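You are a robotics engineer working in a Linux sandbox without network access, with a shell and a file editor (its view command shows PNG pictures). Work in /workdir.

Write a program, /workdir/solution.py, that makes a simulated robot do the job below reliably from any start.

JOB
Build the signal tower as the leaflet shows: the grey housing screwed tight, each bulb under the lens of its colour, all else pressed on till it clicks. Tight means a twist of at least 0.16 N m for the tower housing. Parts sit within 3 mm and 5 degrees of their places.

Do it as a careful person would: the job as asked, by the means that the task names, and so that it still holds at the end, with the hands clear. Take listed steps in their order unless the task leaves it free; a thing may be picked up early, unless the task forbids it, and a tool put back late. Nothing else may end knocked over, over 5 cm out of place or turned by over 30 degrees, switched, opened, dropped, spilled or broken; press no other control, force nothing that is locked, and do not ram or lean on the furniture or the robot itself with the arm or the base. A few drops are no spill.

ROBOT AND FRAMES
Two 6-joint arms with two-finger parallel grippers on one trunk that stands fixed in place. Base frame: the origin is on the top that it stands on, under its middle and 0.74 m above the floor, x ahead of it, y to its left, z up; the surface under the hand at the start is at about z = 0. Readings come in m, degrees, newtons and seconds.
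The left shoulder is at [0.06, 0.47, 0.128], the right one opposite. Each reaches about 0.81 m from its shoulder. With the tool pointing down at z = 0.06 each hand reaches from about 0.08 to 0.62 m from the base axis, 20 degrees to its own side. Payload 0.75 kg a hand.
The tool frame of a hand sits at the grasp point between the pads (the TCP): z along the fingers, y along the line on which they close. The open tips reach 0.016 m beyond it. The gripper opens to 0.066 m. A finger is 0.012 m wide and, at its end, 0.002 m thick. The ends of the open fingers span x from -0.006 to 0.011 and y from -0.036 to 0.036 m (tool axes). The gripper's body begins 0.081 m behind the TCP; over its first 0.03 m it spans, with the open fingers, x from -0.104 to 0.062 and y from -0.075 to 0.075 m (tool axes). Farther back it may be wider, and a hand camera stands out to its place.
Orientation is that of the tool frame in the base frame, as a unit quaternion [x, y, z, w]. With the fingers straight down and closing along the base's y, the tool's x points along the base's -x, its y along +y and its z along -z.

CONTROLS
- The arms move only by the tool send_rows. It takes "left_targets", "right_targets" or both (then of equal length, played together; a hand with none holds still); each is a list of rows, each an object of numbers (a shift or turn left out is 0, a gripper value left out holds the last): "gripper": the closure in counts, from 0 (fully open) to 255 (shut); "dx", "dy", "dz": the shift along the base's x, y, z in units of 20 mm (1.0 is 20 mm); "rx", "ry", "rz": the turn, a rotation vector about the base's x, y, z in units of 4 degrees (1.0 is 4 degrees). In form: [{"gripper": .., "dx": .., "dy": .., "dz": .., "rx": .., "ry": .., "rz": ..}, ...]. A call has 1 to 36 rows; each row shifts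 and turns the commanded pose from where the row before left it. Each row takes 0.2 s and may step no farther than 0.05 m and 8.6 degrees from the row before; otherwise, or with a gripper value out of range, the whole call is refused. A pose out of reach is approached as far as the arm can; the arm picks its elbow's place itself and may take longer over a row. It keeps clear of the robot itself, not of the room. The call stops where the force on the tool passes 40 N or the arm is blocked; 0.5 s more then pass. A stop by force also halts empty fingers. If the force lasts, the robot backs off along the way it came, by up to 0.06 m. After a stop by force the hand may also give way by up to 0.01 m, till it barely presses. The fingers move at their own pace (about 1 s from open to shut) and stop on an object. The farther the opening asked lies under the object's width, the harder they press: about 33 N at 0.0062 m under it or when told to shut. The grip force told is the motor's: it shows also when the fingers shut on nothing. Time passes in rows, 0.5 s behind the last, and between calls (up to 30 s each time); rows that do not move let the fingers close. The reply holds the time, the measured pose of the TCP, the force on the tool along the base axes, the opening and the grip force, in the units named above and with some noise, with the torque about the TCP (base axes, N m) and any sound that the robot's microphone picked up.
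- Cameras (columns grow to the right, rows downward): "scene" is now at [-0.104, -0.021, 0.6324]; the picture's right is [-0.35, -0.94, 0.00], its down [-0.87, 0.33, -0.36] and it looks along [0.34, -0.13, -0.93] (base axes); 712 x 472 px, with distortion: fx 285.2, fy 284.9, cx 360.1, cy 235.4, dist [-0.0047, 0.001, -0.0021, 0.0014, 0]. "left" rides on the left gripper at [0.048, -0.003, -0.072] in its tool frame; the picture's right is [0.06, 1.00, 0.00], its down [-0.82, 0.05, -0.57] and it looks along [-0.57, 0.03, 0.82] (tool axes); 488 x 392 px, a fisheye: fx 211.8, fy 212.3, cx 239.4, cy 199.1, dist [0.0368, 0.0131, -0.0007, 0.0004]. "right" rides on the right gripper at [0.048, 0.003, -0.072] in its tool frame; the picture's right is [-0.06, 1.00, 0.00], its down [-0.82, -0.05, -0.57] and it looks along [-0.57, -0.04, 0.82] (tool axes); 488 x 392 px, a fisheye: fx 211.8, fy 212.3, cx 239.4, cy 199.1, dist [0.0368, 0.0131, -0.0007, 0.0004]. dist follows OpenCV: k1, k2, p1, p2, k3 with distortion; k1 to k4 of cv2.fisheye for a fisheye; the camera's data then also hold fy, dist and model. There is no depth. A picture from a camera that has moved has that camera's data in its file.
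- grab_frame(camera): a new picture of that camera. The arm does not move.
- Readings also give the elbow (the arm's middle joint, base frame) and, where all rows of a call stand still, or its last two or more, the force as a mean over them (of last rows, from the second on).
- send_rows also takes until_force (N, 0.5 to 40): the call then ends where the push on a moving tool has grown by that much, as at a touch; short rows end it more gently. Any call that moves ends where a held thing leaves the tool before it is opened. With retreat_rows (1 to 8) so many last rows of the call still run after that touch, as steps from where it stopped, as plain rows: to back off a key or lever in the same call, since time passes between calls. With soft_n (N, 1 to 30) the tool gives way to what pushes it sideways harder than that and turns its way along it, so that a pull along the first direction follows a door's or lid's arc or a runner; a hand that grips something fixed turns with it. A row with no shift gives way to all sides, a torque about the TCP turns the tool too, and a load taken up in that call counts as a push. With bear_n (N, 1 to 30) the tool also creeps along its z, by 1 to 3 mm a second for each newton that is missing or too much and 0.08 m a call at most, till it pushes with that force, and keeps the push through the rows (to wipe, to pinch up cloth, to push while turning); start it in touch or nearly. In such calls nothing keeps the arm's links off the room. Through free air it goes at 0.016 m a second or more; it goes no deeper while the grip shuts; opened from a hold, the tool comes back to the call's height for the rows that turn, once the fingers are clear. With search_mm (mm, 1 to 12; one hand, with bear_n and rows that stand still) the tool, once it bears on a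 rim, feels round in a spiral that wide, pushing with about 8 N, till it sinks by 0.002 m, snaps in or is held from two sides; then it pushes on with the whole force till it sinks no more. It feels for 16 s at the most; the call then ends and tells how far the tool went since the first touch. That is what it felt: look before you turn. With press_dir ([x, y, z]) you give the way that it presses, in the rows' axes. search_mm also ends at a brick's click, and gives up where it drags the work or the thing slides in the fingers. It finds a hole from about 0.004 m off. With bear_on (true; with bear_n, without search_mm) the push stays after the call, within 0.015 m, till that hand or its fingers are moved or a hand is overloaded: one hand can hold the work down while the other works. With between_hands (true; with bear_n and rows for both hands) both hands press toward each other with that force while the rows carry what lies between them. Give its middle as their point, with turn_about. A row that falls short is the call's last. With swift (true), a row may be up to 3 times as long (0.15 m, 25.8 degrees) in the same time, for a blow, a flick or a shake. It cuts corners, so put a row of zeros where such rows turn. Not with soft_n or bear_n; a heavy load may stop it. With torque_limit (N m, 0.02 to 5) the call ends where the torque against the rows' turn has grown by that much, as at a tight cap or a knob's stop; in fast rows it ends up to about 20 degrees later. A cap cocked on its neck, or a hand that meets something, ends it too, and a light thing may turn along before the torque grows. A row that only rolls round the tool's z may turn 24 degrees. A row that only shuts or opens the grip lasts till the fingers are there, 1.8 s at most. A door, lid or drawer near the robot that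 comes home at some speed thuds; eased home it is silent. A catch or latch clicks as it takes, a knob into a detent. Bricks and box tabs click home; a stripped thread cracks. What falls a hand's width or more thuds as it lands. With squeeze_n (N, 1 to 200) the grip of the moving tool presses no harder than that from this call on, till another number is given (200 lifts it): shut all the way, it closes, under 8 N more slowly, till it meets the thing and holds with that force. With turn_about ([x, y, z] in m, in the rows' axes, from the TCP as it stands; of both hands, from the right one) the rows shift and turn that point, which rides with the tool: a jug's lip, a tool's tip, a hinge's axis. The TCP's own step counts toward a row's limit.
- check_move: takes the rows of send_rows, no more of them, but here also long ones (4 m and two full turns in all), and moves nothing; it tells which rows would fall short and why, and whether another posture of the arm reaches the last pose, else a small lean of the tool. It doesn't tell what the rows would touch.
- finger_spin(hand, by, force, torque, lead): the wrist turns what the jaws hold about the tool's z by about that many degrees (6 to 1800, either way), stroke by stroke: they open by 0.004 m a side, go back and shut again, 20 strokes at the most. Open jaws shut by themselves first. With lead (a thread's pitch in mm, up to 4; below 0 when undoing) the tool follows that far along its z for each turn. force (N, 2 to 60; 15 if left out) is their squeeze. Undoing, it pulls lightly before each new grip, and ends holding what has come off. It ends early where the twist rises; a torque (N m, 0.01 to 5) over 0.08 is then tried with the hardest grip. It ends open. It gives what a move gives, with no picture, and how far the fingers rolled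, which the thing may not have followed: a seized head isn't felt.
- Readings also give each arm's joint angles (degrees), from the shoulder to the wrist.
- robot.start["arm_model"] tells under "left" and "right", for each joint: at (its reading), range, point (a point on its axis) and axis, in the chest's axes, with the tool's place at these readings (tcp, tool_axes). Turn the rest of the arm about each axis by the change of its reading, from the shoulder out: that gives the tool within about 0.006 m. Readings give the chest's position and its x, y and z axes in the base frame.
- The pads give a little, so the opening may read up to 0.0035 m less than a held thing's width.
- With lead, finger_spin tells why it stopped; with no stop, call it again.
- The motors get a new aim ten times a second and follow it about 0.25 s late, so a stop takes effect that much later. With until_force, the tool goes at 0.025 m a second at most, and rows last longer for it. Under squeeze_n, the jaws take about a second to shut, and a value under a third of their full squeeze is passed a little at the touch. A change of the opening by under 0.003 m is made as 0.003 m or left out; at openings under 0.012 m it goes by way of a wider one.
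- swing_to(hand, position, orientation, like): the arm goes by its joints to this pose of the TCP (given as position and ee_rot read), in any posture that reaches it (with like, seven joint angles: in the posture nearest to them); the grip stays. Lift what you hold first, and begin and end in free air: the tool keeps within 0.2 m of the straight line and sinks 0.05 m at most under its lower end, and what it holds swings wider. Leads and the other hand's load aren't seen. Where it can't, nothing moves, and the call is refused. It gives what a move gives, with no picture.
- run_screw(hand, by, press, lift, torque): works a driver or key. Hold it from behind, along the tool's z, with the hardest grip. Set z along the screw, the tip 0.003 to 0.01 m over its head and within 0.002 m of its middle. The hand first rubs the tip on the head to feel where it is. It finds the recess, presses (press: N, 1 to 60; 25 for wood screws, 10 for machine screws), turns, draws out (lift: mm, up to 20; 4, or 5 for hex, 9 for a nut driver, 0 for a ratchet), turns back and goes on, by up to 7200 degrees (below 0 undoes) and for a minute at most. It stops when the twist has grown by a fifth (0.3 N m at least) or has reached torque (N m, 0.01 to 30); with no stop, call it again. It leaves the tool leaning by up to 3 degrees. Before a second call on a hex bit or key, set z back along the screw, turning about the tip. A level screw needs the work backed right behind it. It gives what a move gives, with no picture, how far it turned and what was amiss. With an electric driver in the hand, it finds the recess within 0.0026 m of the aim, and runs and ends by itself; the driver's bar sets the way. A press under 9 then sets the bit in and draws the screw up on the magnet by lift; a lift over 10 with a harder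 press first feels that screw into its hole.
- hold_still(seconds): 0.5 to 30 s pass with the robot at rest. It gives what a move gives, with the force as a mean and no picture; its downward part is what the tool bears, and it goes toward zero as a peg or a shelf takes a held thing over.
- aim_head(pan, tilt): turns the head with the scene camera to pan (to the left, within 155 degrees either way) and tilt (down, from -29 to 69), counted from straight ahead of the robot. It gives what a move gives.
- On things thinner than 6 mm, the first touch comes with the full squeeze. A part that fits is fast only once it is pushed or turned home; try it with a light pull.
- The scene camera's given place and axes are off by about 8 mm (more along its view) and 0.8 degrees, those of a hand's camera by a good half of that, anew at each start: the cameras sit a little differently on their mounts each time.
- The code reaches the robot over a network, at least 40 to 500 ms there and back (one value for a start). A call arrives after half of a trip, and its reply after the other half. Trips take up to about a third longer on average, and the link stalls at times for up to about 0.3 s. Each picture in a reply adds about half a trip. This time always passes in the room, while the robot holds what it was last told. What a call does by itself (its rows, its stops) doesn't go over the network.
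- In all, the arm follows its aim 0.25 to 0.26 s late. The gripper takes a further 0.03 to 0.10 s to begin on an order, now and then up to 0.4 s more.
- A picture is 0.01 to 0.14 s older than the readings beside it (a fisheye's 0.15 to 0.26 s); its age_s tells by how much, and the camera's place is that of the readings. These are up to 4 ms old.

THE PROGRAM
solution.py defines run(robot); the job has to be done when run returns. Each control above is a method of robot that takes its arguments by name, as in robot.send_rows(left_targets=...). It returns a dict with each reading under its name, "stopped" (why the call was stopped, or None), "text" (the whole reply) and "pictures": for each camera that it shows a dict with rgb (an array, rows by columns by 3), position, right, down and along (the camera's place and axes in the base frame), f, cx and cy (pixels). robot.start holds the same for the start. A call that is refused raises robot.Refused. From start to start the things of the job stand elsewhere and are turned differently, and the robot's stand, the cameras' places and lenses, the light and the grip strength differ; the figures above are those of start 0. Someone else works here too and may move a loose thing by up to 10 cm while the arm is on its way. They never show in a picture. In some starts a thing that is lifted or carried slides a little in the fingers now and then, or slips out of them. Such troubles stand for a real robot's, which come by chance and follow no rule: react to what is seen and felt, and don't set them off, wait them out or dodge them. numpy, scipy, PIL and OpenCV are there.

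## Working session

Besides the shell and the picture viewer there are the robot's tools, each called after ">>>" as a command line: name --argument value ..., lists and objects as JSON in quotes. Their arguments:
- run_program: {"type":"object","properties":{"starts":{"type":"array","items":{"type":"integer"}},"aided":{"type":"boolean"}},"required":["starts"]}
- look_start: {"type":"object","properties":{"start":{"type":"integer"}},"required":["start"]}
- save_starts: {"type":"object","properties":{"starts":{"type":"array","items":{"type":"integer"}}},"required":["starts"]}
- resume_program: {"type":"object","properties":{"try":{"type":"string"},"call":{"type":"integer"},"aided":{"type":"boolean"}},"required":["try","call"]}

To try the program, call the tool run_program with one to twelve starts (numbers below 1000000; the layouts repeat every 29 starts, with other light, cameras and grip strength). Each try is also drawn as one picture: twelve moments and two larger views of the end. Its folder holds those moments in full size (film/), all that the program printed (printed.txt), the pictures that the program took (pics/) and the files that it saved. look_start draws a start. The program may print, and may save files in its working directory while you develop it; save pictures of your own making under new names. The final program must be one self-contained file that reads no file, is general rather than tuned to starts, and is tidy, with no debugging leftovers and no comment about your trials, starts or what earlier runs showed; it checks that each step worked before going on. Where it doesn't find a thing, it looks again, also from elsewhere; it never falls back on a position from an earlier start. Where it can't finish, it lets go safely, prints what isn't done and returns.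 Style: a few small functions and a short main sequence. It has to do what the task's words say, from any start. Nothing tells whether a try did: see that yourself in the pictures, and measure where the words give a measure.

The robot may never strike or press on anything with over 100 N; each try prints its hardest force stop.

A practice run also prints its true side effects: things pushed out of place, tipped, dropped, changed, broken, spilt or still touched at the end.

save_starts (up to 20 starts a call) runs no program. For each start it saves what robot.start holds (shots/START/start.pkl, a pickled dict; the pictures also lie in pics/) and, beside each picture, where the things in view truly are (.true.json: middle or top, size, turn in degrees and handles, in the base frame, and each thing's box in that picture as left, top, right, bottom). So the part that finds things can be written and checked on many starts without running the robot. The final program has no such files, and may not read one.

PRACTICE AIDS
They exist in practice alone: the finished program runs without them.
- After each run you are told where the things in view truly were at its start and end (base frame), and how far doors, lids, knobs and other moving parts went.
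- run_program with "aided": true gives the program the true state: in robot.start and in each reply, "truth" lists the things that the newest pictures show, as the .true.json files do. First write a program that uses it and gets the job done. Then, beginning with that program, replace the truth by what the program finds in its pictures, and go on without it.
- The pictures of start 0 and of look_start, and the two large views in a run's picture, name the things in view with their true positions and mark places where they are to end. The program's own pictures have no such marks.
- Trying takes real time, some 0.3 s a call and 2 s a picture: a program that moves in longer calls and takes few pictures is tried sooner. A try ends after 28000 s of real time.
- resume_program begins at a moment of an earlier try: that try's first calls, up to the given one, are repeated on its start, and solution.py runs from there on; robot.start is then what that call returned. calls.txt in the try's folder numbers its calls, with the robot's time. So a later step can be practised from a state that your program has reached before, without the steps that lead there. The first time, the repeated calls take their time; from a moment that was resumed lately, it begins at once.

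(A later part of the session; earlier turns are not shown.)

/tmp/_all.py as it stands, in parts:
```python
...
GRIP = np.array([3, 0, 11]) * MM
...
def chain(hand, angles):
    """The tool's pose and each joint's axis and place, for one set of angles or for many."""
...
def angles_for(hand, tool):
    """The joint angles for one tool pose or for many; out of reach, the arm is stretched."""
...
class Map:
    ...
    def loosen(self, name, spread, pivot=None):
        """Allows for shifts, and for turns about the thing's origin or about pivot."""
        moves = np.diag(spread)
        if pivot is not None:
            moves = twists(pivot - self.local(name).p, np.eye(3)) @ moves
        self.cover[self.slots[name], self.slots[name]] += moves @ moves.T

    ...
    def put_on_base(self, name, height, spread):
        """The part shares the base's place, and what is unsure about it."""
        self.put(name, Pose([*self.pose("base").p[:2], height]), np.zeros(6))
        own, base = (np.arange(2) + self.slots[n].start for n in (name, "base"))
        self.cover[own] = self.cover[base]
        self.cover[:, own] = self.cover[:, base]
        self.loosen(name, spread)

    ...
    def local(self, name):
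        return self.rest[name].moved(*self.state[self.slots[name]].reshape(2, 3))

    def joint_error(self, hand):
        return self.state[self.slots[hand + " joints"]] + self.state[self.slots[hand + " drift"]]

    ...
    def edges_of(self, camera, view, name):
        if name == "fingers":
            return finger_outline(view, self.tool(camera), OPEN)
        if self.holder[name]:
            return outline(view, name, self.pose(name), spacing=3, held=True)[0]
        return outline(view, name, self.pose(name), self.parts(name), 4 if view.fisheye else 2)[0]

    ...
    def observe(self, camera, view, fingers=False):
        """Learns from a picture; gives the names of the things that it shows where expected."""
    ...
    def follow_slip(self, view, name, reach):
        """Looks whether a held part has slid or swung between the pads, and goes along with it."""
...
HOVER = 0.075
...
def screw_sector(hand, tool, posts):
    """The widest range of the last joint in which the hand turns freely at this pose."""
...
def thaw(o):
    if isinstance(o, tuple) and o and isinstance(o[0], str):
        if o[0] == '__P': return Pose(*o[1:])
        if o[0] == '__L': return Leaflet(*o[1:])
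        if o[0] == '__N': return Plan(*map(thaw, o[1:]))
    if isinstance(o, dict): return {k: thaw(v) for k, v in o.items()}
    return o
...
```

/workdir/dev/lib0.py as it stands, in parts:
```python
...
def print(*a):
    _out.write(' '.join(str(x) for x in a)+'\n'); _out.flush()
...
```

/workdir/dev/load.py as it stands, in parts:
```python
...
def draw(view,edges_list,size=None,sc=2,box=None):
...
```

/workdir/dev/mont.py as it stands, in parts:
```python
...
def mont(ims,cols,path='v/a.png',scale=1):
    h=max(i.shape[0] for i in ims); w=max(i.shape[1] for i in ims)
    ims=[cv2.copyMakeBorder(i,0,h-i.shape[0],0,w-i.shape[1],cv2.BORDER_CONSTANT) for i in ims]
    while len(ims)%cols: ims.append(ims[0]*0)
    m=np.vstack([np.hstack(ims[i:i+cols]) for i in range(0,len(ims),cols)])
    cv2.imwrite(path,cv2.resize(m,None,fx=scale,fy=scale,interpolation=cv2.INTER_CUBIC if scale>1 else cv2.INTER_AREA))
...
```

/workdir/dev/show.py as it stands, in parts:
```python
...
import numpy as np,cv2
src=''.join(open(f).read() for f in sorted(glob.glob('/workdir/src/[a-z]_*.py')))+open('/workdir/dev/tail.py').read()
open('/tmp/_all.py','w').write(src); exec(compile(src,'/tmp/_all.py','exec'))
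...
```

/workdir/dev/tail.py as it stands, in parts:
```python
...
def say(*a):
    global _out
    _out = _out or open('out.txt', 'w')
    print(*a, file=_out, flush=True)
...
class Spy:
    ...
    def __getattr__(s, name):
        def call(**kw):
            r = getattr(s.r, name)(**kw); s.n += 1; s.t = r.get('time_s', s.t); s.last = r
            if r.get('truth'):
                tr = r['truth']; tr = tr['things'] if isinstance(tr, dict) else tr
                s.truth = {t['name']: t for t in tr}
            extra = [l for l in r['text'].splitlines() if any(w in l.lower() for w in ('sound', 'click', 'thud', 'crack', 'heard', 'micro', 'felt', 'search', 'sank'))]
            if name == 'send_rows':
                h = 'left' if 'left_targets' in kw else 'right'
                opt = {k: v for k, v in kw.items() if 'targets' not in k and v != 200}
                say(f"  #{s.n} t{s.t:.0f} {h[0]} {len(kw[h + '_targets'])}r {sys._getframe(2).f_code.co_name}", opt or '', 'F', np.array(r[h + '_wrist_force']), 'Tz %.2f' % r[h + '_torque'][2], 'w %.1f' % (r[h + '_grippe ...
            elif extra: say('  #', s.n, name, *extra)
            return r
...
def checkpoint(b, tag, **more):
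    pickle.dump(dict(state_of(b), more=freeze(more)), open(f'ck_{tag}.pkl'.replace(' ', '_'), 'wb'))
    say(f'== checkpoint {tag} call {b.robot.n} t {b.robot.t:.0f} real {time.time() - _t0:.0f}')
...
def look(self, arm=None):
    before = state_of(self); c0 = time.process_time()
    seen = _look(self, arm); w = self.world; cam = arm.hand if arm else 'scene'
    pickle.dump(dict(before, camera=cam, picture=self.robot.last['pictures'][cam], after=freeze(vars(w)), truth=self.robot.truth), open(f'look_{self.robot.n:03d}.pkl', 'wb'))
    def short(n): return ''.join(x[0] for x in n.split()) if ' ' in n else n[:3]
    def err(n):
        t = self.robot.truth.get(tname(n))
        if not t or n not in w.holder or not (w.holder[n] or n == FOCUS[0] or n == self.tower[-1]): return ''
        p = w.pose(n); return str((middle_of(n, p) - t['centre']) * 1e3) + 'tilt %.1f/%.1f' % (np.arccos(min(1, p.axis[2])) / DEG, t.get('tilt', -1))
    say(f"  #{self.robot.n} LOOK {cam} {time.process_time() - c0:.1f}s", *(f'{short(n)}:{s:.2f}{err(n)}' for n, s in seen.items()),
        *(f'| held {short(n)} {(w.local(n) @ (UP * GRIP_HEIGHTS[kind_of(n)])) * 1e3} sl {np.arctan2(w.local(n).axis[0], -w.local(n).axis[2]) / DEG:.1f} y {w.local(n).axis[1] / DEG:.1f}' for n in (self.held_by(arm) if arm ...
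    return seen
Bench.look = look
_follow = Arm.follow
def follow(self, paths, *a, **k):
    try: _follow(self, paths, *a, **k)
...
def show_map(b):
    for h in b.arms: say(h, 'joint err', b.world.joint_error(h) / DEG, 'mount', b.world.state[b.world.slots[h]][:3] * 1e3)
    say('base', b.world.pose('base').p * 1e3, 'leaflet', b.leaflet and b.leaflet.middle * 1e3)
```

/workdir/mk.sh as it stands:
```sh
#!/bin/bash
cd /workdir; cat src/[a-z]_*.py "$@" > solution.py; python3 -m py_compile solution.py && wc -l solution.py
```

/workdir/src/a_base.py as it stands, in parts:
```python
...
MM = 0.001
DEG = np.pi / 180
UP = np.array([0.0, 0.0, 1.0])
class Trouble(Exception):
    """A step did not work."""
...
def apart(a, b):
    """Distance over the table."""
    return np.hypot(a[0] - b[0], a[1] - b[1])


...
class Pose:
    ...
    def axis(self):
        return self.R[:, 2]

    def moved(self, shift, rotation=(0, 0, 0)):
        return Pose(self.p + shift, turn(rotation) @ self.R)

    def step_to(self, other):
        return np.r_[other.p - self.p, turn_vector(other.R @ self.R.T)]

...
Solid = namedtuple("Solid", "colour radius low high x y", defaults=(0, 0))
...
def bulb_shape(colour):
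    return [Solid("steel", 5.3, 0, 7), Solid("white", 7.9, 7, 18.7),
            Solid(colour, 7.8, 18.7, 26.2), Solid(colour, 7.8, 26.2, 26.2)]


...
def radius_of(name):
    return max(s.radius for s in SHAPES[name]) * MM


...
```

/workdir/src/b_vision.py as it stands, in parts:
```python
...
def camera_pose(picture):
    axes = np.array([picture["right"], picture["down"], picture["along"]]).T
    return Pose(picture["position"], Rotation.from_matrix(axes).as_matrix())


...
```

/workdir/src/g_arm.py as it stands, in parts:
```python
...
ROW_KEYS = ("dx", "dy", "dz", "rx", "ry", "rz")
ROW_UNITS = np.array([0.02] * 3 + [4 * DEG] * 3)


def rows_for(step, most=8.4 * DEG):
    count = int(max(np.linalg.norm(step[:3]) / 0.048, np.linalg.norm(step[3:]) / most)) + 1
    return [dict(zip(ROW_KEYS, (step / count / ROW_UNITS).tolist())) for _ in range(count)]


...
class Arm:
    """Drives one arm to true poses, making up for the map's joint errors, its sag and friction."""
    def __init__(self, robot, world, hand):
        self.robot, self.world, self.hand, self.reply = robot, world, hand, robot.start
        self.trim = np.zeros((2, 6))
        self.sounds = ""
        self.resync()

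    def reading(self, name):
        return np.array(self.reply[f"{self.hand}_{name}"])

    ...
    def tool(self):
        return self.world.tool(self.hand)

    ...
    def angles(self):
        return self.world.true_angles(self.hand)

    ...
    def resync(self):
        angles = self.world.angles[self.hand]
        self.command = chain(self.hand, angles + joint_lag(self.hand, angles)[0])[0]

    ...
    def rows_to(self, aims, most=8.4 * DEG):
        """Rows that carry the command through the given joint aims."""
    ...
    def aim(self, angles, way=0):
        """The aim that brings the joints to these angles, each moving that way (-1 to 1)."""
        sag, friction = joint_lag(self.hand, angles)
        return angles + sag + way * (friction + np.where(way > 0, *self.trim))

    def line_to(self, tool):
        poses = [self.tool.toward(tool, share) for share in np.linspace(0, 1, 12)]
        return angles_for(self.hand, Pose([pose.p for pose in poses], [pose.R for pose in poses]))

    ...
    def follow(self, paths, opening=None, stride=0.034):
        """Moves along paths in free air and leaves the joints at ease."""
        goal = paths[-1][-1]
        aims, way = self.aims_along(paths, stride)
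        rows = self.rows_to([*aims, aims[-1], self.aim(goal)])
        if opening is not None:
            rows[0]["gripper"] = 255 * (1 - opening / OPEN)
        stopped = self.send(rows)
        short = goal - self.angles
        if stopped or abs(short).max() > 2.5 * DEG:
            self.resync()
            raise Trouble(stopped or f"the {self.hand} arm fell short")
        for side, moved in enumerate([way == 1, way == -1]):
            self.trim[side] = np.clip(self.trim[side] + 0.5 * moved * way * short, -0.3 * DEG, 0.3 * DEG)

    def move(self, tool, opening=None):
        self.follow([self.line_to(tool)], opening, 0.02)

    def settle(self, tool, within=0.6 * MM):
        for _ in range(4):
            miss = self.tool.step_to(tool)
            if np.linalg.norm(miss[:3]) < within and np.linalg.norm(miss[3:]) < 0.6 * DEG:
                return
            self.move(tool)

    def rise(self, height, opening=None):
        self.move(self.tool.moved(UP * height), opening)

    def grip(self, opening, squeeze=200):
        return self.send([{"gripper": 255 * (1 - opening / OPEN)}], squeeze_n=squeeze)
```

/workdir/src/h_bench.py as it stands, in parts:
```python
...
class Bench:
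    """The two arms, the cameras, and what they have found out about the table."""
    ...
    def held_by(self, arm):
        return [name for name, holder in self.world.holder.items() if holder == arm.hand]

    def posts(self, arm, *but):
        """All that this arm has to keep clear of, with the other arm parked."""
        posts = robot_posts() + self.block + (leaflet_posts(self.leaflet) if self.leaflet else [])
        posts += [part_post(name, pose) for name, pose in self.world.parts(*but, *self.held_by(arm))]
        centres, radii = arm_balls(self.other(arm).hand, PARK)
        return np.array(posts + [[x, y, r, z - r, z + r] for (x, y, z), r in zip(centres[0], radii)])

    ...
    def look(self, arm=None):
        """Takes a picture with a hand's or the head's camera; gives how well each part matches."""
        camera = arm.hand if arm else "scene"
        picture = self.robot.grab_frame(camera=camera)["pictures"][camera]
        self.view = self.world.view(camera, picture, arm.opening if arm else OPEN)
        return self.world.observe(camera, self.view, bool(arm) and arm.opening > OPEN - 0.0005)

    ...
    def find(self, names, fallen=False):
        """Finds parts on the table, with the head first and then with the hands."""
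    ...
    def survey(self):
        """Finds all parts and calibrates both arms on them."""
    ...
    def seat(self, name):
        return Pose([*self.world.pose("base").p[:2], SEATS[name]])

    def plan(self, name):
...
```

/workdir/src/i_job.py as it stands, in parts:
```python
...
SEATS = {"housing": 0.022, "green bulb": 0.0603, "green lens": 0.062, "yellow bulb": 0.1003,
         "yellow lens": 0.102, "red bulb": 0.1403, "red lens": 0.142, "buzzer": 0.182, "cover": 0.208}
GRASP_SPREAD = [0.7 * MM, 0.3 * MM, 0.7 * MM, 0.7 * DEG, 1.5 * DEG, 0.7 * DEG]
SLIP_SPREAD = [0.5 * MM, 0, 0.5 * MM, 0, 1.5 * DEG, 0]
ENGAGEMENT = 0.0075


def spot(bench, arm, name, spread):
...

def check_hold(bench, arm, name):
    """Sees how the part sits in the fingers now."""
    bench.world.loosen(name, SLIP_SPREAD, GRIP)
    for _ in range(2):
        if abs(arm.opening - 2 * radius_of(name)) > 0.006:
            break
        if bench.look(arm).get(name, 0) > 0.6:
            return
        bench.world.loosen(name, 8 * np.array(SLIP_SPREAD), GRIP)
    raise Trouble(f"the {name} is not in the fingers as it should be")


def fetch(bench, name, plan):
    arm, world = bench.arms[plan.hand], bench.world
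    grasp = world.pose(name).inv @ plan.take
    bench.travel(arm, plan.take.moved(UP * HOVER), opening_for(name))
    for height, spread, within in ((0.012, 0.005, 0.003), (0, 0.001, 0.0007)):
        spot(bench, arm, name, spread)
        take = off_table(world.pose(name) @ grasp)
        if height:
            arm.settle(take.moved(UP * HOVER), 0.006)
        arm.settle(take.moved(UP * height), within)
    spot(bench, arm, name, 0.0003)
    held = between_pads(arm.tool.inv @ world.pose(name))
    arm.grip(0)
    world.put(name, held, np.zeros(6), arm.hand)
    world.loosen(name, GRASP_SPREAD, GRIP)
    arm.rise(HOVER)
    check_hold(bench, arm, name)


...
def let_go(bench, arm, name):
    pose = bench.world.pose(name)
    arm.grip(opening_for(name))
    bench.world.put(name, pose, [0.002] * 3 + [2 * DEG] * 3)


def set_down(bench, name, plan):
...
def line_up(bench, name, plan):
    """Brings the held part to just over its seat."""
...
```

View /workdir/v/a.png

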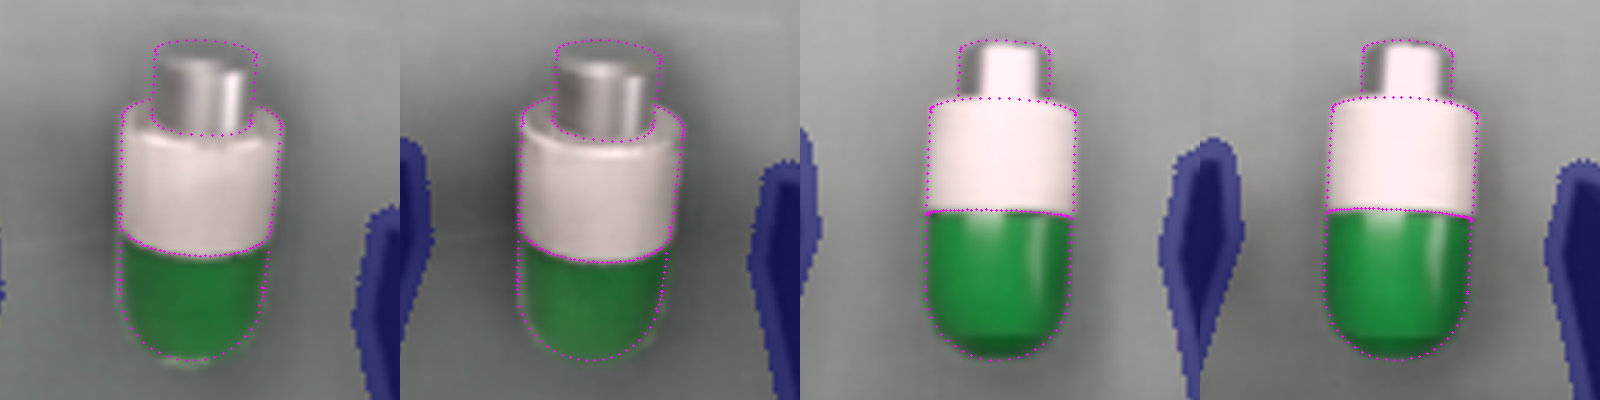

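```bash
cd /workdir; python3 - <<'E'
s=open('src/a_base.py').read()
s=s.replace('''    return [Solid("steel", 5.3, 0, 7), Solid("white", 7.9, 7, 18.7),
            Solid(colour, 7.8, 18.7, 26.2), Solid(colour, 7.8, 26.2, 26.2)]''','''    return [Solid("steel", 4.9, 0.2, 7.1), Solid("white", 7.9, 7.1, 18.5),
            Solid(colour, 7.8, 18.5, 26.2), Solid(colour, 7.8, 26.2, 26.2)]''')
open('src/a_base.py','w').write(s)

s=open('src/g_arm.py').read()
s=s.replace('''        self.trim = np.zeros((2, 6))
''','''        self.trim, self.doubt = np.zeros((6, 2)), np.tile(LAG_DOUBT, (6, 1, 1))
''')
s=s.replace('''ROW_UNITS = np.array([0.02] * 3 + [4 * DEG] * 3)
''','''ROW_UNITS = np.array([0.02] * 3 + [4 * DEG] * 3)
LAG_DOUBT = np.diag([0.25 * DEG, 0.2 * DEG]) ** 2
''')
s=s.replace('''        return angles + sag + way * (friction + np.where(way > 0, *self.trim))
''','''        return angles + sag + self.trim[:, 0] + way * (friction + self.trim[:, 1])

    def learn_lag(self, travel, way, short):
        """A small Kalman filter for each joint corrects its sag and friction for this posture."""
        kept = np.exp(-0.02 - np.linalg.norm(travel))
        self.doubt = kept ** 2 * self.doubt + (1 - kept ** 2) * LAG_DOUBT
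        for joint in np.flatnonzero(abs(way) == 1):
            slope = np.array([1, way[joint]])
            spread = self.doubt[joint] @ slope
            gain = spread / (slope @ spread + ((0.03 + 0.25 * (1 - kept)) * DEG) ** 2)
            self.trim[joint] = np.clip(self.trim[joint] + gain * short[joint], -0.6 * DEG, 0.6 * DEG)
            self.doubt[joint] -= np.outer(gain, spread)
''')
s=s.replace('''        goal = paths[-1][-1]
''','''        start, goal = self.angles, paths[-1][-1]
''')
s=s.replace('''        for side, moved in enumerate([way == 1, way == -1]):
            self.trim[side] = np.clip(self.trim[side] + 0.5 * moved * way * short, -0.3 * DEG, 0.3 * DEG)
''','''        if abs(self.reading("wrist_force")[2]) < 6:
            self.learn_lag(goal - start, way, short)
''')
s+='''
    def roll_rows(self, angle, most=23 * DEG):
        step = np.r_[0, 0, 0, self.command.axis * angle]
        self.command = self.command.moved(0, step[3:])
        return rows_for(step, most)

    def relax(self):
        self.send(self.rows_to([self.aim(self.angles)]))
'''
open('src/g_arm.py','w').write(s)

s=open('src/h_bench.py').read()
s=s.replace('''        return self.world.observe(camera''','''        for name in self.held_by(arm) if arm else []:
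            self.slip = self.world.follow_slip(self.view, name, 8)
        return self.world.observe(camera''')
open('src/h_bench.py','w').write(s)

s=open('src/i_job.py').read()
a=s.index('def check_hold'); b=s.index('def fetch')
s=s[:a]+'''def check_hold(bench, arm, name):
    """Sees how the part sits in the fingers now."""
    bench.world.loosen(name, SLIP_SPREAD, GRIP)
    if abs(arm.opening - 2 * radius_of(name)) > 0.006 or bench.look(arm).get(name, 0) < 0.5:
        raise Trouble(f"the {name} is not in the fingers as it should be")


'''+s[b:]
s=s.replace("SLIP_SPREAD = [0.5 * MM, 0, 0.5 * MM, 0, 1.5 * DEG, 0]","SLIP_SPREAD = [0.3 * MM, 0, 0.3 * MM, 0, 0.5 * DEG, 0]")
s=s.replace('''        if height:
            arm.settle(take.moved(UP * HOVER), 0.006)
''','''        if apart(arm.tool.p, take.p) > 0.006 and height:
            arm.move(take.moved(UP * HOVER))
''')
s+='''

def mount(bench, arm, name):
    """Opens the hand, backs off, and checks that the part stands in its place on the tower."""
    let_go(bench, arm, name)
    bench.world.put_on_base(name, SEATS[name], [0.001, 0.001, 0.003, DEG, DEG, 0])
    arm.rise(0.06)
    bench.tower.append(name)
    bench.look(arm)


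def twist_of(arm):
    return arm.reading("torque")[2]


def tighten(arm):
    """Turns on in small steps with the full grip; gives whether the housing came tight."""
    arm.grip(0)
    for _ in range(10):
        arm.send(arm.roll_rows(4 * DEG))
        if twist_of(arm) > TIGHT:
            return True
    return False


def screw_on(bench, arm, tool):
    """Runs the housing down its thread, stroke by stroke; tool is the hand's pose at the seat."""
    first, last = screw_sector(arm.hand, tool, bench.posts(arm, *bench.tower))
    aims, _ = arm.aims_along([arm.line_to(tool.moved(UP * (THREAD - 0.0025)))], 0.003)
    arm.send(arm.rows_to(aims))
    turned = 0
    while turned < 1.6 * THREAD / PITCH * 2 * np.pi:
        before = arm.angles[5]
        arm.grip(0, 14)
        stopped = arm.send(arm.roll_rows(last[5] - before), torque_limit=0.25)
        turned += arm.angles[5] - before
        snug = stopped or twist_of(arm) > 0.25
        back = max(first[5], arm.angles[5] - 45 * DEG) if snug else first[5]
        arm.send([{"gripper": 0}] + arm.roll_rows(back - arm.angles[5]))
        height = max(0, THREAD - PITCH * (turned + last[5] - first[5]) / (2 * np.pi))
        goal = angles_for(arm.hand, tool.moved(UP * height))
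        arm.move(chain(arm.hand, np.r_[goal[:5], back])[0])
        if snug and tighten(arm):
            return turned
    raise Trouble("the housing does not come tight")
'''
s=s.replace("ENGAGEMENT = 0.0075\n","ENGAGEMENT = 0.0075\nTHREAD, PITCH, TIGHT = 0.007, 0.00175, 0.45\n")
open('src/i_job.py','w').write(s)

s=open('dev/tail.py').read()
s=s.replace('''_follow = Arm.follow
''','''MOVES = []
_send = Arm.send
def send(self, rows, **k):
    q0, cmd = self.world.angles[self.hand].copy(), angles_for(self.hand, self.command)
    r = _send(self, rows, **k)
    MOVES.append(dict(n=self.robot.n, who=sys._getframe(1).f_code.co_name, hand=self.hand, q0=q0, cmd=cmd, q=self.world.angles[self.hand].copy(), err=self.world.joint_error(self.hand), F=self.reading('wrist_force'), T=self.reading('torque'), stopped=r, rows=len(rows), w=self.opening, pulse=getattr(self, '_pulse', None)))
    self._pulse = None
    pickle.dump(MOVES, open('moves.pkl', 'wb'))
    return r
Arm.send = send
_along = Arm.aims_along
def aims_along(self, paths, stride):
    aims, way = _along(self, paths, stride); self._pulse = (aims[-1] - self.world.joint_error(self.hand), way, paths[-1][-1] - self.world.joint_error(self.hand))
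    return aims, way
Arm.aims_along = aims_along
_follow = Arm.follow
''')
s=s.replace("sys._getframe(2).f_code.co_name","sys._getframe(3).f_code.co_name")
s=s.replace("""y {w.local(n).axis[1] / DEG:.1f}'""","""y {w.local(n).axis[1] / DEG:.1f} slip {self.slip[0]:.2f} {(self.slip[1] or 0) * 1e3:.1f}'""")
open('dev/tail.py','w').write(s)
E
python3 - <<'E'
import sys; sys.path.insert(0,'/workdir/dev'); from show import *
import time
for k in (37,39,41,60,63,64):
    b,v,cam,d=get('014',k); w=b.world; n='green bulb'; t=time.time()
    f=lambda:((w.local(n) @ (UP * 0.019)) * 1e3, round(np.arctan2(w.local(n).axis[0], -w.local(n).axis[2]) / DEG,1))
    a=f(); s=w.follow_slip(v,n,8); t=time.time()-t; w.loosen(n,[.002,0,.002,0,5*DEG,0],GRIP); sc=w.observe(cam,v); print(k,a,s,round(t,2),sc.get(n),f())
E
cat > dev/x2.py <<'E'
def push_test(bench, name, plan, seat_tool):
    arm = bench.arms[plan.hand]
    def at(): say('   at', seat_tool.step_to(arm.tool)[:3] * 1e3, seat_tool.step_to(arm.tool)[3:] / DEG)
    arm.sounds = ''
    aims, way = arm.aims_along([arm.line_to(seat_tool)], 0.004)
    arm.send(arm.rows_to(aims)); at()
    for k in range(8):
        if 'lick' in arm.sounds: break
        arm.command = arm.command.moved(-UP * 0.002)
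        st = arm.send([{'dz': -0.1}]); at()
        if st or arm.reading('wrist_force')[2] > 32: break
        if arm.reading('wrist_force')[2] > 12 and seat_tool.step_to(arm.tool)[2] > 0.0045: break
    if 'lick' not in arm.sounds:
        bench.look(arm); arm.relax()
        arm.send([{}] * 3, bear_n=25, search_mm=5, press_dir=[0, 0, -1]); arm.resync(); at()
    say(arm.reply['text'][-700:] if name in ('green bulb', 'green lens') else '')
    bench.look(arm)
    arm.relax()

def do_part(b, name):
    for attempt in range(4):
        p = b.plan(name)
        try:
            fetch(b, name, p)
        except Trouble as e:
            say('TROUBLE', e); arm = b.arms[p.hand]
            if b.held_by(arm): raise
            arm.rise(0.05)
            if name not in b.world.holder: b.find([name], True)
            continue
        if p.stage:
            set_down(b, name, p); continue
        st = line_up(b, name, p); checkpoint(b, name, plan=p, st=st)
        arm = b.arms[p.hand]
        if name == 'housing': say('turned', screw_on(b, arm, st) / DEG); arm.relax()
        else: push_test(b, name, p, st)
        mount(b, arm, name); checkpoint(b, name + ' done')
        return

def run(robot):
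    b = Bench(Spy(robot))
    b.survey(); show_map(b); checkpoint(b, 'survey')
    for name in list(SEATS)[:3]:
        do_part(b, name)
    show_map(b)
E
./mk.sh dev/tail.py dev/x2.py
```

```text
37 (array([3.66, 0.  , 9.82]), np.float64(-89.9)) (np.float32(0.83828336), np.float64(0.0)) 0.12 0.8527821 (array([3.95, 0.04, 8.96]), np.float64(-88.8))
39 (array([3.75, 0.08, 9.38]), np.float64(-87.2)) (np.float32(0.83764255), np.float64(0.0)) 0.13 0.8641502 (array([3.95, 0.07, 8.89]), np.float64(-88.4))
41 (array([3.73, 0.09, 9.27]), np.float64(-87.1)) (np.float32(0.8690192), np.float64(0.0)) 0.15 0.8836083 (array([3.97, 0.08, 8.85]), np.float64(-88.6))
60 (array([4.09, 0.  , 9.99]), np.float64(-57.8)) (np.float32(0.8636973), np.float64(0.0)) 0.16 0.8962997 (array([4.12, 0.  , 9.98]), np.float64(-55.2))
63 (array([ 4.06,  0.05, 10.13]), np.float64(-54.5)) (np.float32(0.789627), np.float64(0.0)) 0.14 0.81391156 (array([4.08, 0.02, 9.85]), np.float64(-55.6))
64 (array([ 4.04,  0.05, 10.16]), np.float64(-54.5)) (np.float32(0.77133214), np.float64(0.0)) 0.16 0.8067525 (array([4.16, 0.02, 9.77]), np.float64(-56.0))
1602 solution.py
```

>>> run_program --starts '[21]' --aided true

```text
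start 21: the program ran to its end; ended at 297 s after 167 calls; force stops 0; side effects: none; picture: runs/015_start21/film.png
truly, at the start (base frame, m): tower housing middle [0.263, -0.124, 0.023], turned 107.0 degrees; green bulb middle [0.289, 0.229, 0.008], turned -83.0 degrees; green lens middle [0.229, -0.219, 0.023], turned -108.0 degrees; yellow bulb middle [0.406, 0.326, 0.008], turned 150.0 degrees; yellow lens middle [0.286, 0.152, 0.023], turned 128.0 degrees; red bulb middle [0.372, 0.392, 0.008], turned -74.0 degrees; red lens middle [-0.003, -0.122, 0.023], turned 95.0 degrees; tower buzzer middle [0.293, 0.055, 0.016], turned 24.0 degrees; tower cover middle [0.364, -0.272, 0.009], turned 142.0 degrees; bulb block middle [0.19, 0.215, 0.008], turned -90.0 degrees
truly, at the end (base frame, m): tower housing middle [0.17, 0.0, 0.045], turned -86.0 degrees; green bulb middle [0.17, 0.0, 0.077], turned 25.0 degrees; green lens middle [0.17, 0.0, 0.086], turned -91.0 degrees; yellow bulb middle [0.406, 0.326, 0.008], turned 150.0 degrees; yellow lens middle [0.286, 0.152, 0.023], turned 128.0 degrees; red bulb middle [0.372, 0.392, 0.008], turned -74.0 degrees; red lens middle [-0.003, -0.122, 0.023], turned 95.0 degrees; tower buzzer middle [0.293, 0.055, 0.016], turned 24.0 degrees; tower cover middle [0.364, -0.272, 0.009], turned 142.0 degrees; bulb block middle [0.19, 0.215, 0.008], turned -90.0 degrees; signal tower leaflet middle [0.525, 0.055, 0.133], turned -93.0 degrees
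```

```bash
cd /workdir; sed -n '/joint err/,$p' runs/015_start21/out.txt | grep -v '^      miss' | cut -c1-250 | grep -v ' follow  F' 
```

```text
left joint err [ 0.1  0.7 -0.9  0.5 -0.7  0.8] mount [ 5.9 -5.2 -9.9]
right joint err [-1.1 -0.8  1.2  1.3  0.3  0.2] mount [ 1.1  4.9 -4.8]
base [174.2  -2.6   0. ] leaflet [440.8  58.7]
== checkpoint survey call 44 t 87 real 205
PLAN housing at [ 267.1 -128.3    0. ] right 0 cost 1.1 None 0.0s
  #46 LOOK right 0.1s gl:0.71 yl:0.86 hou:0.86[ 3.7 -4.5 -0.4]tilt 0.0/0.0 cov:0.96 buz:0.94 fin:1.00
  #48 LOOK right 0.1s yl:0.81 hou:0.86[ 3.4 -4.2 -0.4]tilt 0.0/0.0 buz:0.92 fin:0.99
  #53 LOOK right 0.1s yl:0.88 hou:0.86[ 3.3 -3.8 -0.4]tilt 0.0/0.0 buz:0.90 fin:1.00
  #54 t100 r 1r grip  F [2.7 5.  2.1] Tz -0.03 w 48.8 
  #56 LOOK right 0.2s gl:0.76 hou:0.95[ 3.4 -4.5  1.4]tilt 0.8/0.0 cov:0.98 buz:0.98 | held hou [ 0.3 -0.  10.7] sl -0.2 y 0.1 slip 0.91 0.0
  #59 LOOK right 0.3s rl:0.87 hou:0.90[ 3.7 -3.1  1.8]tilt 0.6/0.0 bas:1.00 | held hou [ 0.2 -0.  10.7] sl -0.3 y 0.1 slip 0.88 0.0
  #65 LOOK right 0.2s rl:0.80 hou:0.92[ 5.3 -2.1  2.8]tilt 0.4/2.0 bas:1.00 | held hou [ 0.7 -0.1 11.4] sl 0.7 y -0.0 slip 0.83 1.4
== checkpoint housing call 67 t 122 real 317
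  #68 t123 r 4r screw_on  F [ 1.3 -1.7 16.1] Tz 0.00 w 48.6 
  #69 t124 r 1r grip {'squeeze_n': 14} F [-1.9 -7.2 10.9] Tz 0.01 w 49.1 
  #70 t128 r 15r screw_on {'torque_limit': 0.25} F [ 0.7 -1.  11.9] Tz 0.02 w 49.1 
  #71 t132 r 16r screw_on  F [0.  7.6 1.5] Tz 0.01 w 66.0 
  #73 t136 r 1r grip {'squeeze_n': 14} F [2.2 8.5 4. ] Tz -0.02 w 48.6 
  #74 t139 r 15r screw_on {'torque_limit': 0.25} F [2.2 7.3 3.7] Tz 0.03 w 48.6 
  #75 t143 r 16r screw_on  F [ 2.  10.1  1.3] Tz 0.03 w 65.6 
  #77 t146 r 1r grip {'squeeze_n': 14} F [-1.8 -2.2 -0.8] Tz 0.02 w 49.1 
  #78 t150 r 15r screw_on {'torque_limit': 0.25} F [1.7 7.9 0.7] Tz 0.06 w 48.6 
  #79 t154 r 16r screw_on  F [ 0.3  5.1 -0.3] Tz 0.06 w 65.6 
  #81 t157 r 1r grip {'squeeze_n': 14} F [ 0.4 -3.4  1. ] Tz 0.02 w 49.3 
  #82 t158 r 15r screw_on {'torque_limit': 0.25} F [-0.7 -0.9  7. ] Tz -0.10 w 49.3 stopped in row 7 (right hand): the torque grew by the amount asked; the commanded pose is now the measured one
  #83 t160 r 3r screw_on  F [1.7 7.5 2.2] Tz 0.00 w 66.0 
  #85 t163 r 1r grip  F [-1.4 -5.3 -0.6] Tz 0.01 w 48.8 
  #86 t164 r 1r tighten  F [-1.4 -6.8 -0.8] Tz 0.20 w 48.8 
  #87 t164 r 1r tighten  F [-1.  -6.3  0. ] Tz 0.25 w 48.8 
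  #88 t165 r 1r tighten  F [-0.1  0.9  0.1] Tz 0.26 w 48.8 
  #89 t166 r 1r tighten  F [ 0.1 -0.4 -0.8] Tz 0.30 w 48.8 
  #90 t167 r 1r tighten  F [-0.3 -0.5 -0.6] Tz 0.31 w 48.8 
  #91 t168 r 1r tighten  F [ 1.  -0.5 -0.4] Tz 0.59 w 48.8 
turned 1091.862045694226
  #92 t168 r 1r relax  F [-1.4 -5.1  0.2] Tz -0.32 w 48.8 
  #93 t169 r 1r grip  F [ 0.1 -3.  -0.1] Tz -0.05 w 65.8 
  #95 LOOK right 0.1s yl:0.96 hou:0.96[ 4.9 -2.8  0.8]tilt 0.1/0.0 bas:0.92 buz:0.97 fin:1.00
== checkpoint housing done call 95 t 171 real 483
PLAN green bulb at [296.4 212.6   7.9] left -58 cost 1.4 None 0.0s
  #98 LOOK left 0.1s yl:0.87 gb:0.95[ 5.8  1.  -0.1]tilt 90.0/90.0 buz:1.00 bas:0.93
  #101 LOOK left 0.1s yl:0.87 gb:0.95[ 5.5  0.5 -0.1]tilt 90.0/90.0
  #105 LOOK left 0.1s yl:0.82 gb:0.92[ 5.2  0.2 -0.1]tilt 90.0/90.0
  #106 t190 l 1r grip  F [-1.  -0.7 -0.4] Tz 0.09 w 14.7 
  #108 LOOK left 0.1s yl:0.85 gb:0.82[5.1 0.4 3.8]tilt 86.7/90.0 buz:0.99 bas:0.92 | held gb [ 4.8 -0.   9.2] sl -54.1 y -0.1 slip 0.74 3.7
  #111 LOOK left 0.2s rl:0.77 gb:0.95[ 6.4 -0.6  2.9]tilt 1.6/5.0 hou:0.87[ 4.6 -1.7  0.6]tilt 0.2/0.0 bas:0.94 | held gb [ 4.8 -0.1  9.1] sl -54.8 y -0.2 slip 0.92 0.0
  #114 LOOK left 0.2s rl:0.52 gb:0.87[ 6.7 -0.9  1.4]tilt 0.8/3.0 hou:0.71[ 4.5 -1.4  0.4]tilt 0.2/0.0 bas:0.84 | held gb [ 4.8 -0.1  9.1] sl -55.3 y -0.2 slip 0.86 0.0
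== checkpoint green bulb call 118 t 211 real 612
  #119 t212 l 5r push_test  F [ 3.   0.1 11.5] Tz -0.18 w 14.7 
   at [ 0.1 -0.7  8.6] [-0.7  0.7  0.3]
  #120 t213 l 1r push_test  F [ 1.8  1.2 13.6] Tz -0.23 w 14.7 
   at [ 0.2 -1.   8.6] [-0.9  0.7  0.4]
  #121 LOOK left 0.2s gb:0.94[ 6.3 -0.6  1.6]tilt 1.1/2.0 hou:0.69[ 4.5 -1.3  0.4]tilt 0.2/0.0 bas:0.78 | held gb [ 4.7 -0.1  9.1] sl -55.2 y -0.3 slip 0.92 0.0
  #122 t214 l 1r relax  F [ 5.7 -9.7  2. ] Tz 0.06 w 14.7 
  #123 t222 l 3r push_test {'bear_n': 25, 'search_mm': 5, 'press_dir': [0, 0, -1]} F [-0.2 -0.6  0.4] Tz -0.01 w 15.0 stopped in row 3 (left hand): it sank and bears again, or is held from two sides; the commanded pose is now the measured one heard: 
   at [ 4.  -1.   1.1] [-2.2  1.3  0.4]
right_ee_rot: [-0.025, 1.0, -0.009, 0.002]
right_wrist_force: [-0.1, -0.2, -1.1]
right_mean force: [-0.36, 0.1, 0.0]
right_torque: [0.0, 0.01, -0.03]
right_gripper_width: 0.0658
right_gripper_force: 0.1
right_joint angles: [0.8, -24.3, 0.0, 109.1, -1.0, 95.1, -2.3]
right_elbow: [-0.0089, -0.4709, 0.426]
left joints allow a turn about the tool's z of: [50.0, -290.0]
the left tool went since the first touch: [0.0037, -0.001, -0.0072]
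chest position: [0.0, -0.0, 0.1282]
chest axes: [[1.0, 0.0, 0.0], [0.0, 1.0, 0.0], [0.0, 0.0, 1.0]]
head pan, tilt: [0.0, 64.9]
heard: snap
stopped in row 3 (left hand): it sank and bears again, or is held from two sides; the commanded pose is now the measured one
  #124 LOOK left 0.2s gb:0.86[ 5.7 -0.9  1.9]tilt 2.2/1.0 hou:0.60[ 4.7 -1.3  0.4]tilt 0.2/0.0 bas:0.78 | held gb [ 3.6  0.  10.3] sl -55.4 y -0.2 slip 0.78 1.4
  #125 t223 l 1r relax  F [  6.2 -11.1   1. ] Tz -0.16 w 15.0 
  #126 t225 l 1r grip  F [-0.7 -0.1  0. ] Tz 0.01 w 39.8 
  #128 LOOK left 0.1s rl:0.88 gb:0.59[ 4.3 -1.6  1.2]tilt 0.6/0.0 hou:0.90
== checkpoint green bulb done call 128 t 227 real 681
PLAN green lens at [ 233.4 -222.7    0. ] right 0 cost 0.1 None 0.0s
  #131 LOOK right 0.1s gl:0.93[ 4.  -3.2 -0.4]tilt 0.0/0.0 cov:0.99 buz:0.96 fin:1.00
  #136 LOOK right 0.1s gl:0.84[ 4.1 -3.3 -0.4]tilt 0.0/0.0 cov:0.94 buz:0.95 fin:1.00
  #141 LOOK right 0.1s gl:0.83[ 4.  -3.1 -0.4]tilt 0.0/0.0 cov:0.99 buz:0.95 fin:1.00
  #142 t250 r 1r grip  F [-2.5 -3.5 -0.2] Tz 0.00 w 48.6 
  #144 LOOK right 0.2s gl:0.99[ 3.4 -3.   1.5]tilt 0.6/0.0 rl:0.81 cov:0.98 buz:0.95 | held gl [ 3.7 -0.  10.9] sl 0.1 y 0.2 slip 0.97 0.0
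  #147 LOOK right 0.3s gl:0.98[ 4.3 -2.1  2.9]tilt 0.8/1.0 yl:0.97 hou:0.90 bas:0.90 buz:0.96 | held gl [ 3.8 -0.1 14.4] sl 0.2 y 0.2 slip 0.90 3.0
  #153 LOOK right 0.2s gl:0.95[ 3.7 -3.9  3.1]tilt 0.7/1.0 yl:0.93 bas:0.76 | held gl [ 3.8 -0.1 14.5] sl -0.0 y 0.2 slip 0.93 0.0
== checkpoint green lens call 157 t 272 real 836
  #158 t273 r 5r push_test  F [ 1.2  6.8 15.7] Tz 0.04 w 48.4 
   at [-0.3 -1.   4.7] [-0.  -0.1  1.2]
  #159 t274 r 1r push_test  F [ 1.6  5.9 17.3] Tz 0.08 w 48.4 
   at [-0.4 -1.   4.7] [ 0.3 -0.1  1.2]
  #160 LOOK right 0.2s gl:0.95[ 3.6 -2.4  2.7]tilt 0.3/0.0 yl:0.92 bas:0.75 | held gl [ 3.9 -0.1 14.4] sl -0.2 y 0.2 slip 0.94 0.0
  #161 t275 r 1r relax  F [1.3 5.1 3. ] Tz -0.02 w 48.4 
  #162 t292 r 3r push_test {'bear_n': 25, 'search_mm': 5, 'press_dir': [0, 0, -1]} F [-1.6 23.3 10.9] Tz -0.06 w 48.4 
   at [ 0.4 -1.3  3. ] [ 3.1 -0.1  4. ]
[-0.5, -26.6, 0.0, 112.1, 0.3, 95.0, 0.9]
left_elbow: [-0.0209, 0.4692, 0.4231]
right_position: [0.1709, 0.0069, 0.1048]
right_ee_rot: [-0.646, 0.762, 0.019, 0.028]
right_wrist_force: [-1.6, 23.3, 10.9]
right_mean force: [-0.83, -0.9, 11.52]
right_torque: [-0.02, 0.01, -0.06]
right_gripper_width: 0.0484
right_gripper_force: 33.4
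right_joint angles: [77.0, 25.8, 0.0, 77.4, -0.2, 73.1, -3.6]
right_elbow: [0.1011, -0.2909, 0.372]
right joints allow a turn about the tool's z of: [180.0, -170.0]
the right tool went since the first touch: [0.0006, -0.0008, -0.0009]
chest position: [0.0, -0.0, 0.1282]
chest axes: [[1.0, 0.0, 0.0001], [0.0, 1.0, 0.0], [-0.0001, 0.0, 1.0]]
head pan, tilt: [0.0, 64.9]
  #163 LOOK right 0.2s gl:0.94[ 3.  -3.5  2.3]tilt 0.7/1.0 yl:0.95 bas:0.63 | held gl [ 4.4 -0.  13.5] sl -3.4 y 0.1 slip 0.86 1.0
  #164 t293 r 1r relax  F [-1.8 20.7  5. ] Tz -0.04 w 48.4 
  #165 t295 r 1r grip  F [1.4 4.6 1. ] Tz 0.02 w 65.6 
  #167 LOOK right 0.1s gl:0.89[ 3.6 -3.   3.1]tilt 0.3/0.0 yl:0.95 bas:0.81 buz:0.98 fin:0.90
== checkpoint green lens done call 167 t 297 real 974
left joint err [-0.3  1.  -1.6 -0.2 -0.6  0.2] mount [ 6.  -4.7 -9.9]
right joint err [-1.1 -0.4  0.7  1.2  0.4  0.1] mount [ 1.1  4.7 -5. ]
base [173.7  -1.8   0. ] leaflet [440.8  58.7]
```

```bash
cd /workdir; sed -n '1,/joint err/p' runs/015_start21/out.txt | grep LOOK | cut -c1-150; python3 - <<'E'
import sys; sys.path.insert(0,'/workdir/dev'); from show import *
def pic2(run,k,box=(110,20,370,280),sc=1.8):
    b,v,cam,d=get(run,k); w=b.world
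    vars(w).update(thaw(d['after'])); v.pose=w.camera_pose(cam)
    E=[w.edges_of(cam,v,n) for n in w.holder]; v.hidden=v.margin
    im=draw(v,E,sc=sc,box=box); cv2.putText(im,str(k),(3,14),0,0.5,(0,255,255),1); return im
mont([pic2('015',k) for k in (108,111,114,147,153,167)],3)
E
```

```text
  #4 LOOK scene 0.0s
  #6 LOOK scene 0.1s yl:1.00 gl:0.95 bas:1.00 buz:1.00 hou:0.97 gb:0.97 cov:1.00 yb:1.00 rb:0.98
  #8 LOOK scene 0.1s gl:0.96 yl:1.00 bas:1.00 hou:0.97 buz:1.00 gb:0.96 cov:1.00 yb:0.97 rb:0.98
  #10 LOOK left 0.1s yl:0.72 gb:0.93 yb:0.96 rb:0.97 buz:1.00 fin:0.97
  #12 LOOK left 0.1s yl:0.99 buz:0.95 bas:1.00 fin:0.90
  #14 LOOK left 0.1s yl:0.99 gb:0.95 bas:1.00 buz:1.00 fin:0.89
  #16 LOOK left 0.1s rb:1.00 yb:0.93 gb:0.90 fin:1.00
  #19 LOOK right 0.2s gl:0.75 cov:1.00 hou:1.00 fin:1.00
  #21 LOOK right 0.1s yl:0.90 hou:0.90 bas:1.00 buz:1.00 fin:0.95
  #23 LOOK right 0.1s gl:0.93 bas:1.00 cov:1.00 fin:0.96
  #26 LOOK left 0.1s yl:0.90 gb:0.95 yb:0.94 rb:0.81 buz:1.00 bas:1.00 fin:0.93
  #28 LOOK left 0.1s yl:0.69 gb:0.94 rb:0.80 fin:0.99
  #30 LOOK left 0.2s yl:0.96 rl:0.72 gl:0.98 bas:0.99 buz:0.99 hou:0.98 fin:1.00
  #32 LOOK left 0.2s yl:0.99 bas:1.00 buz:1.00 hou:0.95 fin:0.96
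  #35 LOOK right 0.1s gl:0.87 yl:0.93 hou:0.89 cov:0.97 buz:1.00 fin:0.99
  #37 LOOK right 0.1s gl:0.64 rl:0.85 hou:0.84 bas:1.00 fin:1.00
  #39 LOOK right 0.1s yl:0.96 bas:1.00 buz:0.98 hou:0.94 gb:0.97 fin:0.83
  #41 LOOK right 0.1s yl:0.91 bas:1.00 hou:0.98 buz:1.00 fin:1.00
  #44 LOOK scene 0.1s rl:0.61 gl:0.97 yl:1.00 bas:1.00 hou:0.98 buz:1.00 gb:0.96 cov:1.00 yb:1.00 rb:0.99
```

View /workdir/v/a.png

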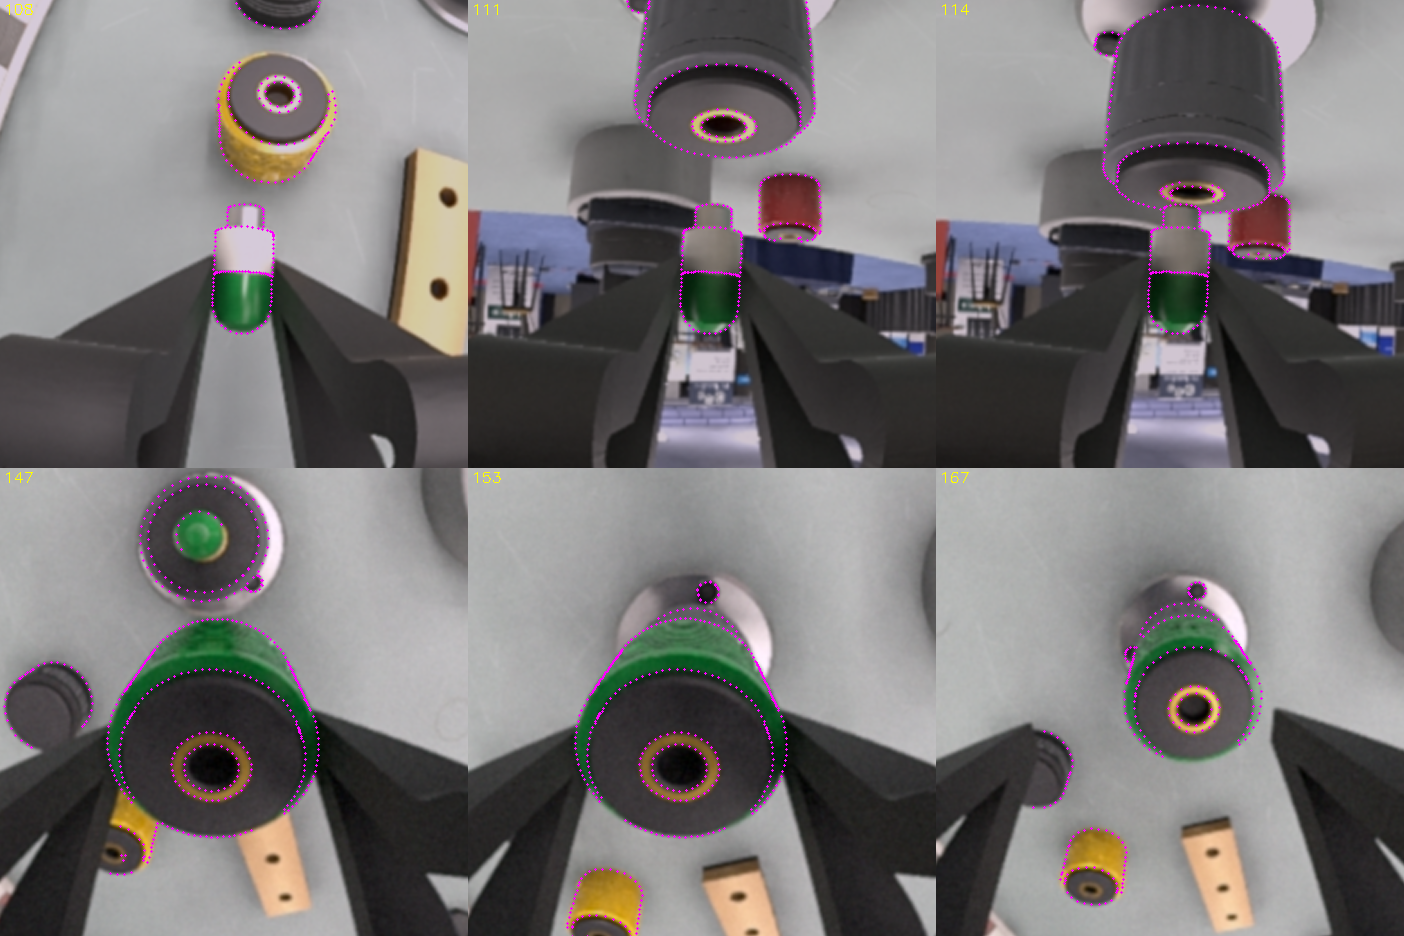

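```bash
cd /workdir; cat dev/t_resid.py | head -50; python3 - <<'E'
import sys; sys.path.insert(0,'/workdir/dev'); from show import *
b,v,cam,d=get('015',111); a=cv2.resize(d['picture']['rgb'][:,:,::-1][0:125,180:325],None,fx=5,fy=5,interpolation=cv2.INTER_CUBIC)
b,v,cam,d=get('015',114); c=cv2.resize(d['picture']['rgb'][:,:,::-1][15:140,180:325],None,fx=5,fy=5,interpolation=cv2.INTER_CUBIC)
mont([(255*(i/255)**.6).astype('uint8') for i in (a,c)],2)
E
```

```text
import sys; sys.path.insert(0,'dev'); from load import *; from mont import mont
import numpy as np,time,collections
g=load(); globals().update(g)
np.set_printoptions(linewidth=200,suppress=True)
ORDER=["green lens","yellow lens","red lens","housing","buzzer","cover","base","green bulb","yellow bulb","red bulb"]
def tname(n): return 'tower '+n if n in('housing','buzzer','cover') else n
R=collections.defaultdict(list)
for s in (1,9,16):
    st=pickle.load(open(f'shots/{s}/start.pkl','rb')); m=Map(st)
    T={t['name']:t for t in json.load(open(f'shots/{s}/pics/000_scene.true.json'))['things']}
    for h in SHOULDERS: m.find_mount(h,st['pictures'][h])
    L=pickle.load(open(f'runs/005_start{s}/log.pkl','rb'))
    for i,l in enumerate(L):
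        cam=l['cam']; v=m.view(cam,l['pic'])
        if cam=='scene':
            lf=find_leaflet(v)
            for n in ORDER:
                sc,p=hunt(v,n,m.parts(),lf)
                if n=='base': m.put(n,p,flat_spread(0.03,0.3))
                else: m.put(n,p.moved(np.r_[T[tname(n)]['centre'][:2]-middle_of(n,p)[:2],0]),flat_spread(0.003 if is_bulb(n) else 0.0003,0.3*is_bulb(n)))
        else: m.loosen(cam+' drift',[0.01]*6)
        sc=m.observe(cam,v)
        for n in sc:
            e=m.edges_of(cam,v,n); off,cl=measure(v,e,2); loc=m.pose(n).inv@e.points*1000
            px=np.linalg.norm(e.points-v.pose.p,axis=1)/v.focal[0]*1000
            for o,c,q,k,ct in zip(off,cl,loc,px,e.contrast):
                if c<0.7: continue
                r=round(np.hypot(*q[:2]),1); z=round(q[2],1); levels=[round(x,1) for so in SHAPES[n] for x in(so.low,so.high)]
                kind=(n.replace('green ','').replace('red ','').replace('yellow ','') if is_bulb(n) else n, r if n!='base' and (not is_bulb(n) or z<26.1) else 0, z if z in levels else 'side', 'bright' if ct.mean()>0 else 'dark')
                R[(cam=='scene',)+kind].append((o,k,s))
for k in sorted(R,key=str):
    a=np.array(R[k])
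    if len(a)>60 and not k[0]:
        A=np.c_[np.ones(len(a)),1/a[:,1]]; c=np.linalg.lstsq(A,a[:,0],rcond=None)[0]
        print(k[1:],len(a),'px %.2f sd %.2f mm %.2f'%(np.median(a[:,0]),a[:,0].std(),np.median(a[:,0]*a[:,1])),'fit px %.2f mm %.2f'%tuple(c),[round(float(np.median(a[a[:,2]==s,0])),2) for s in (1,9,16) if (a[:,2]==s).any()])
```

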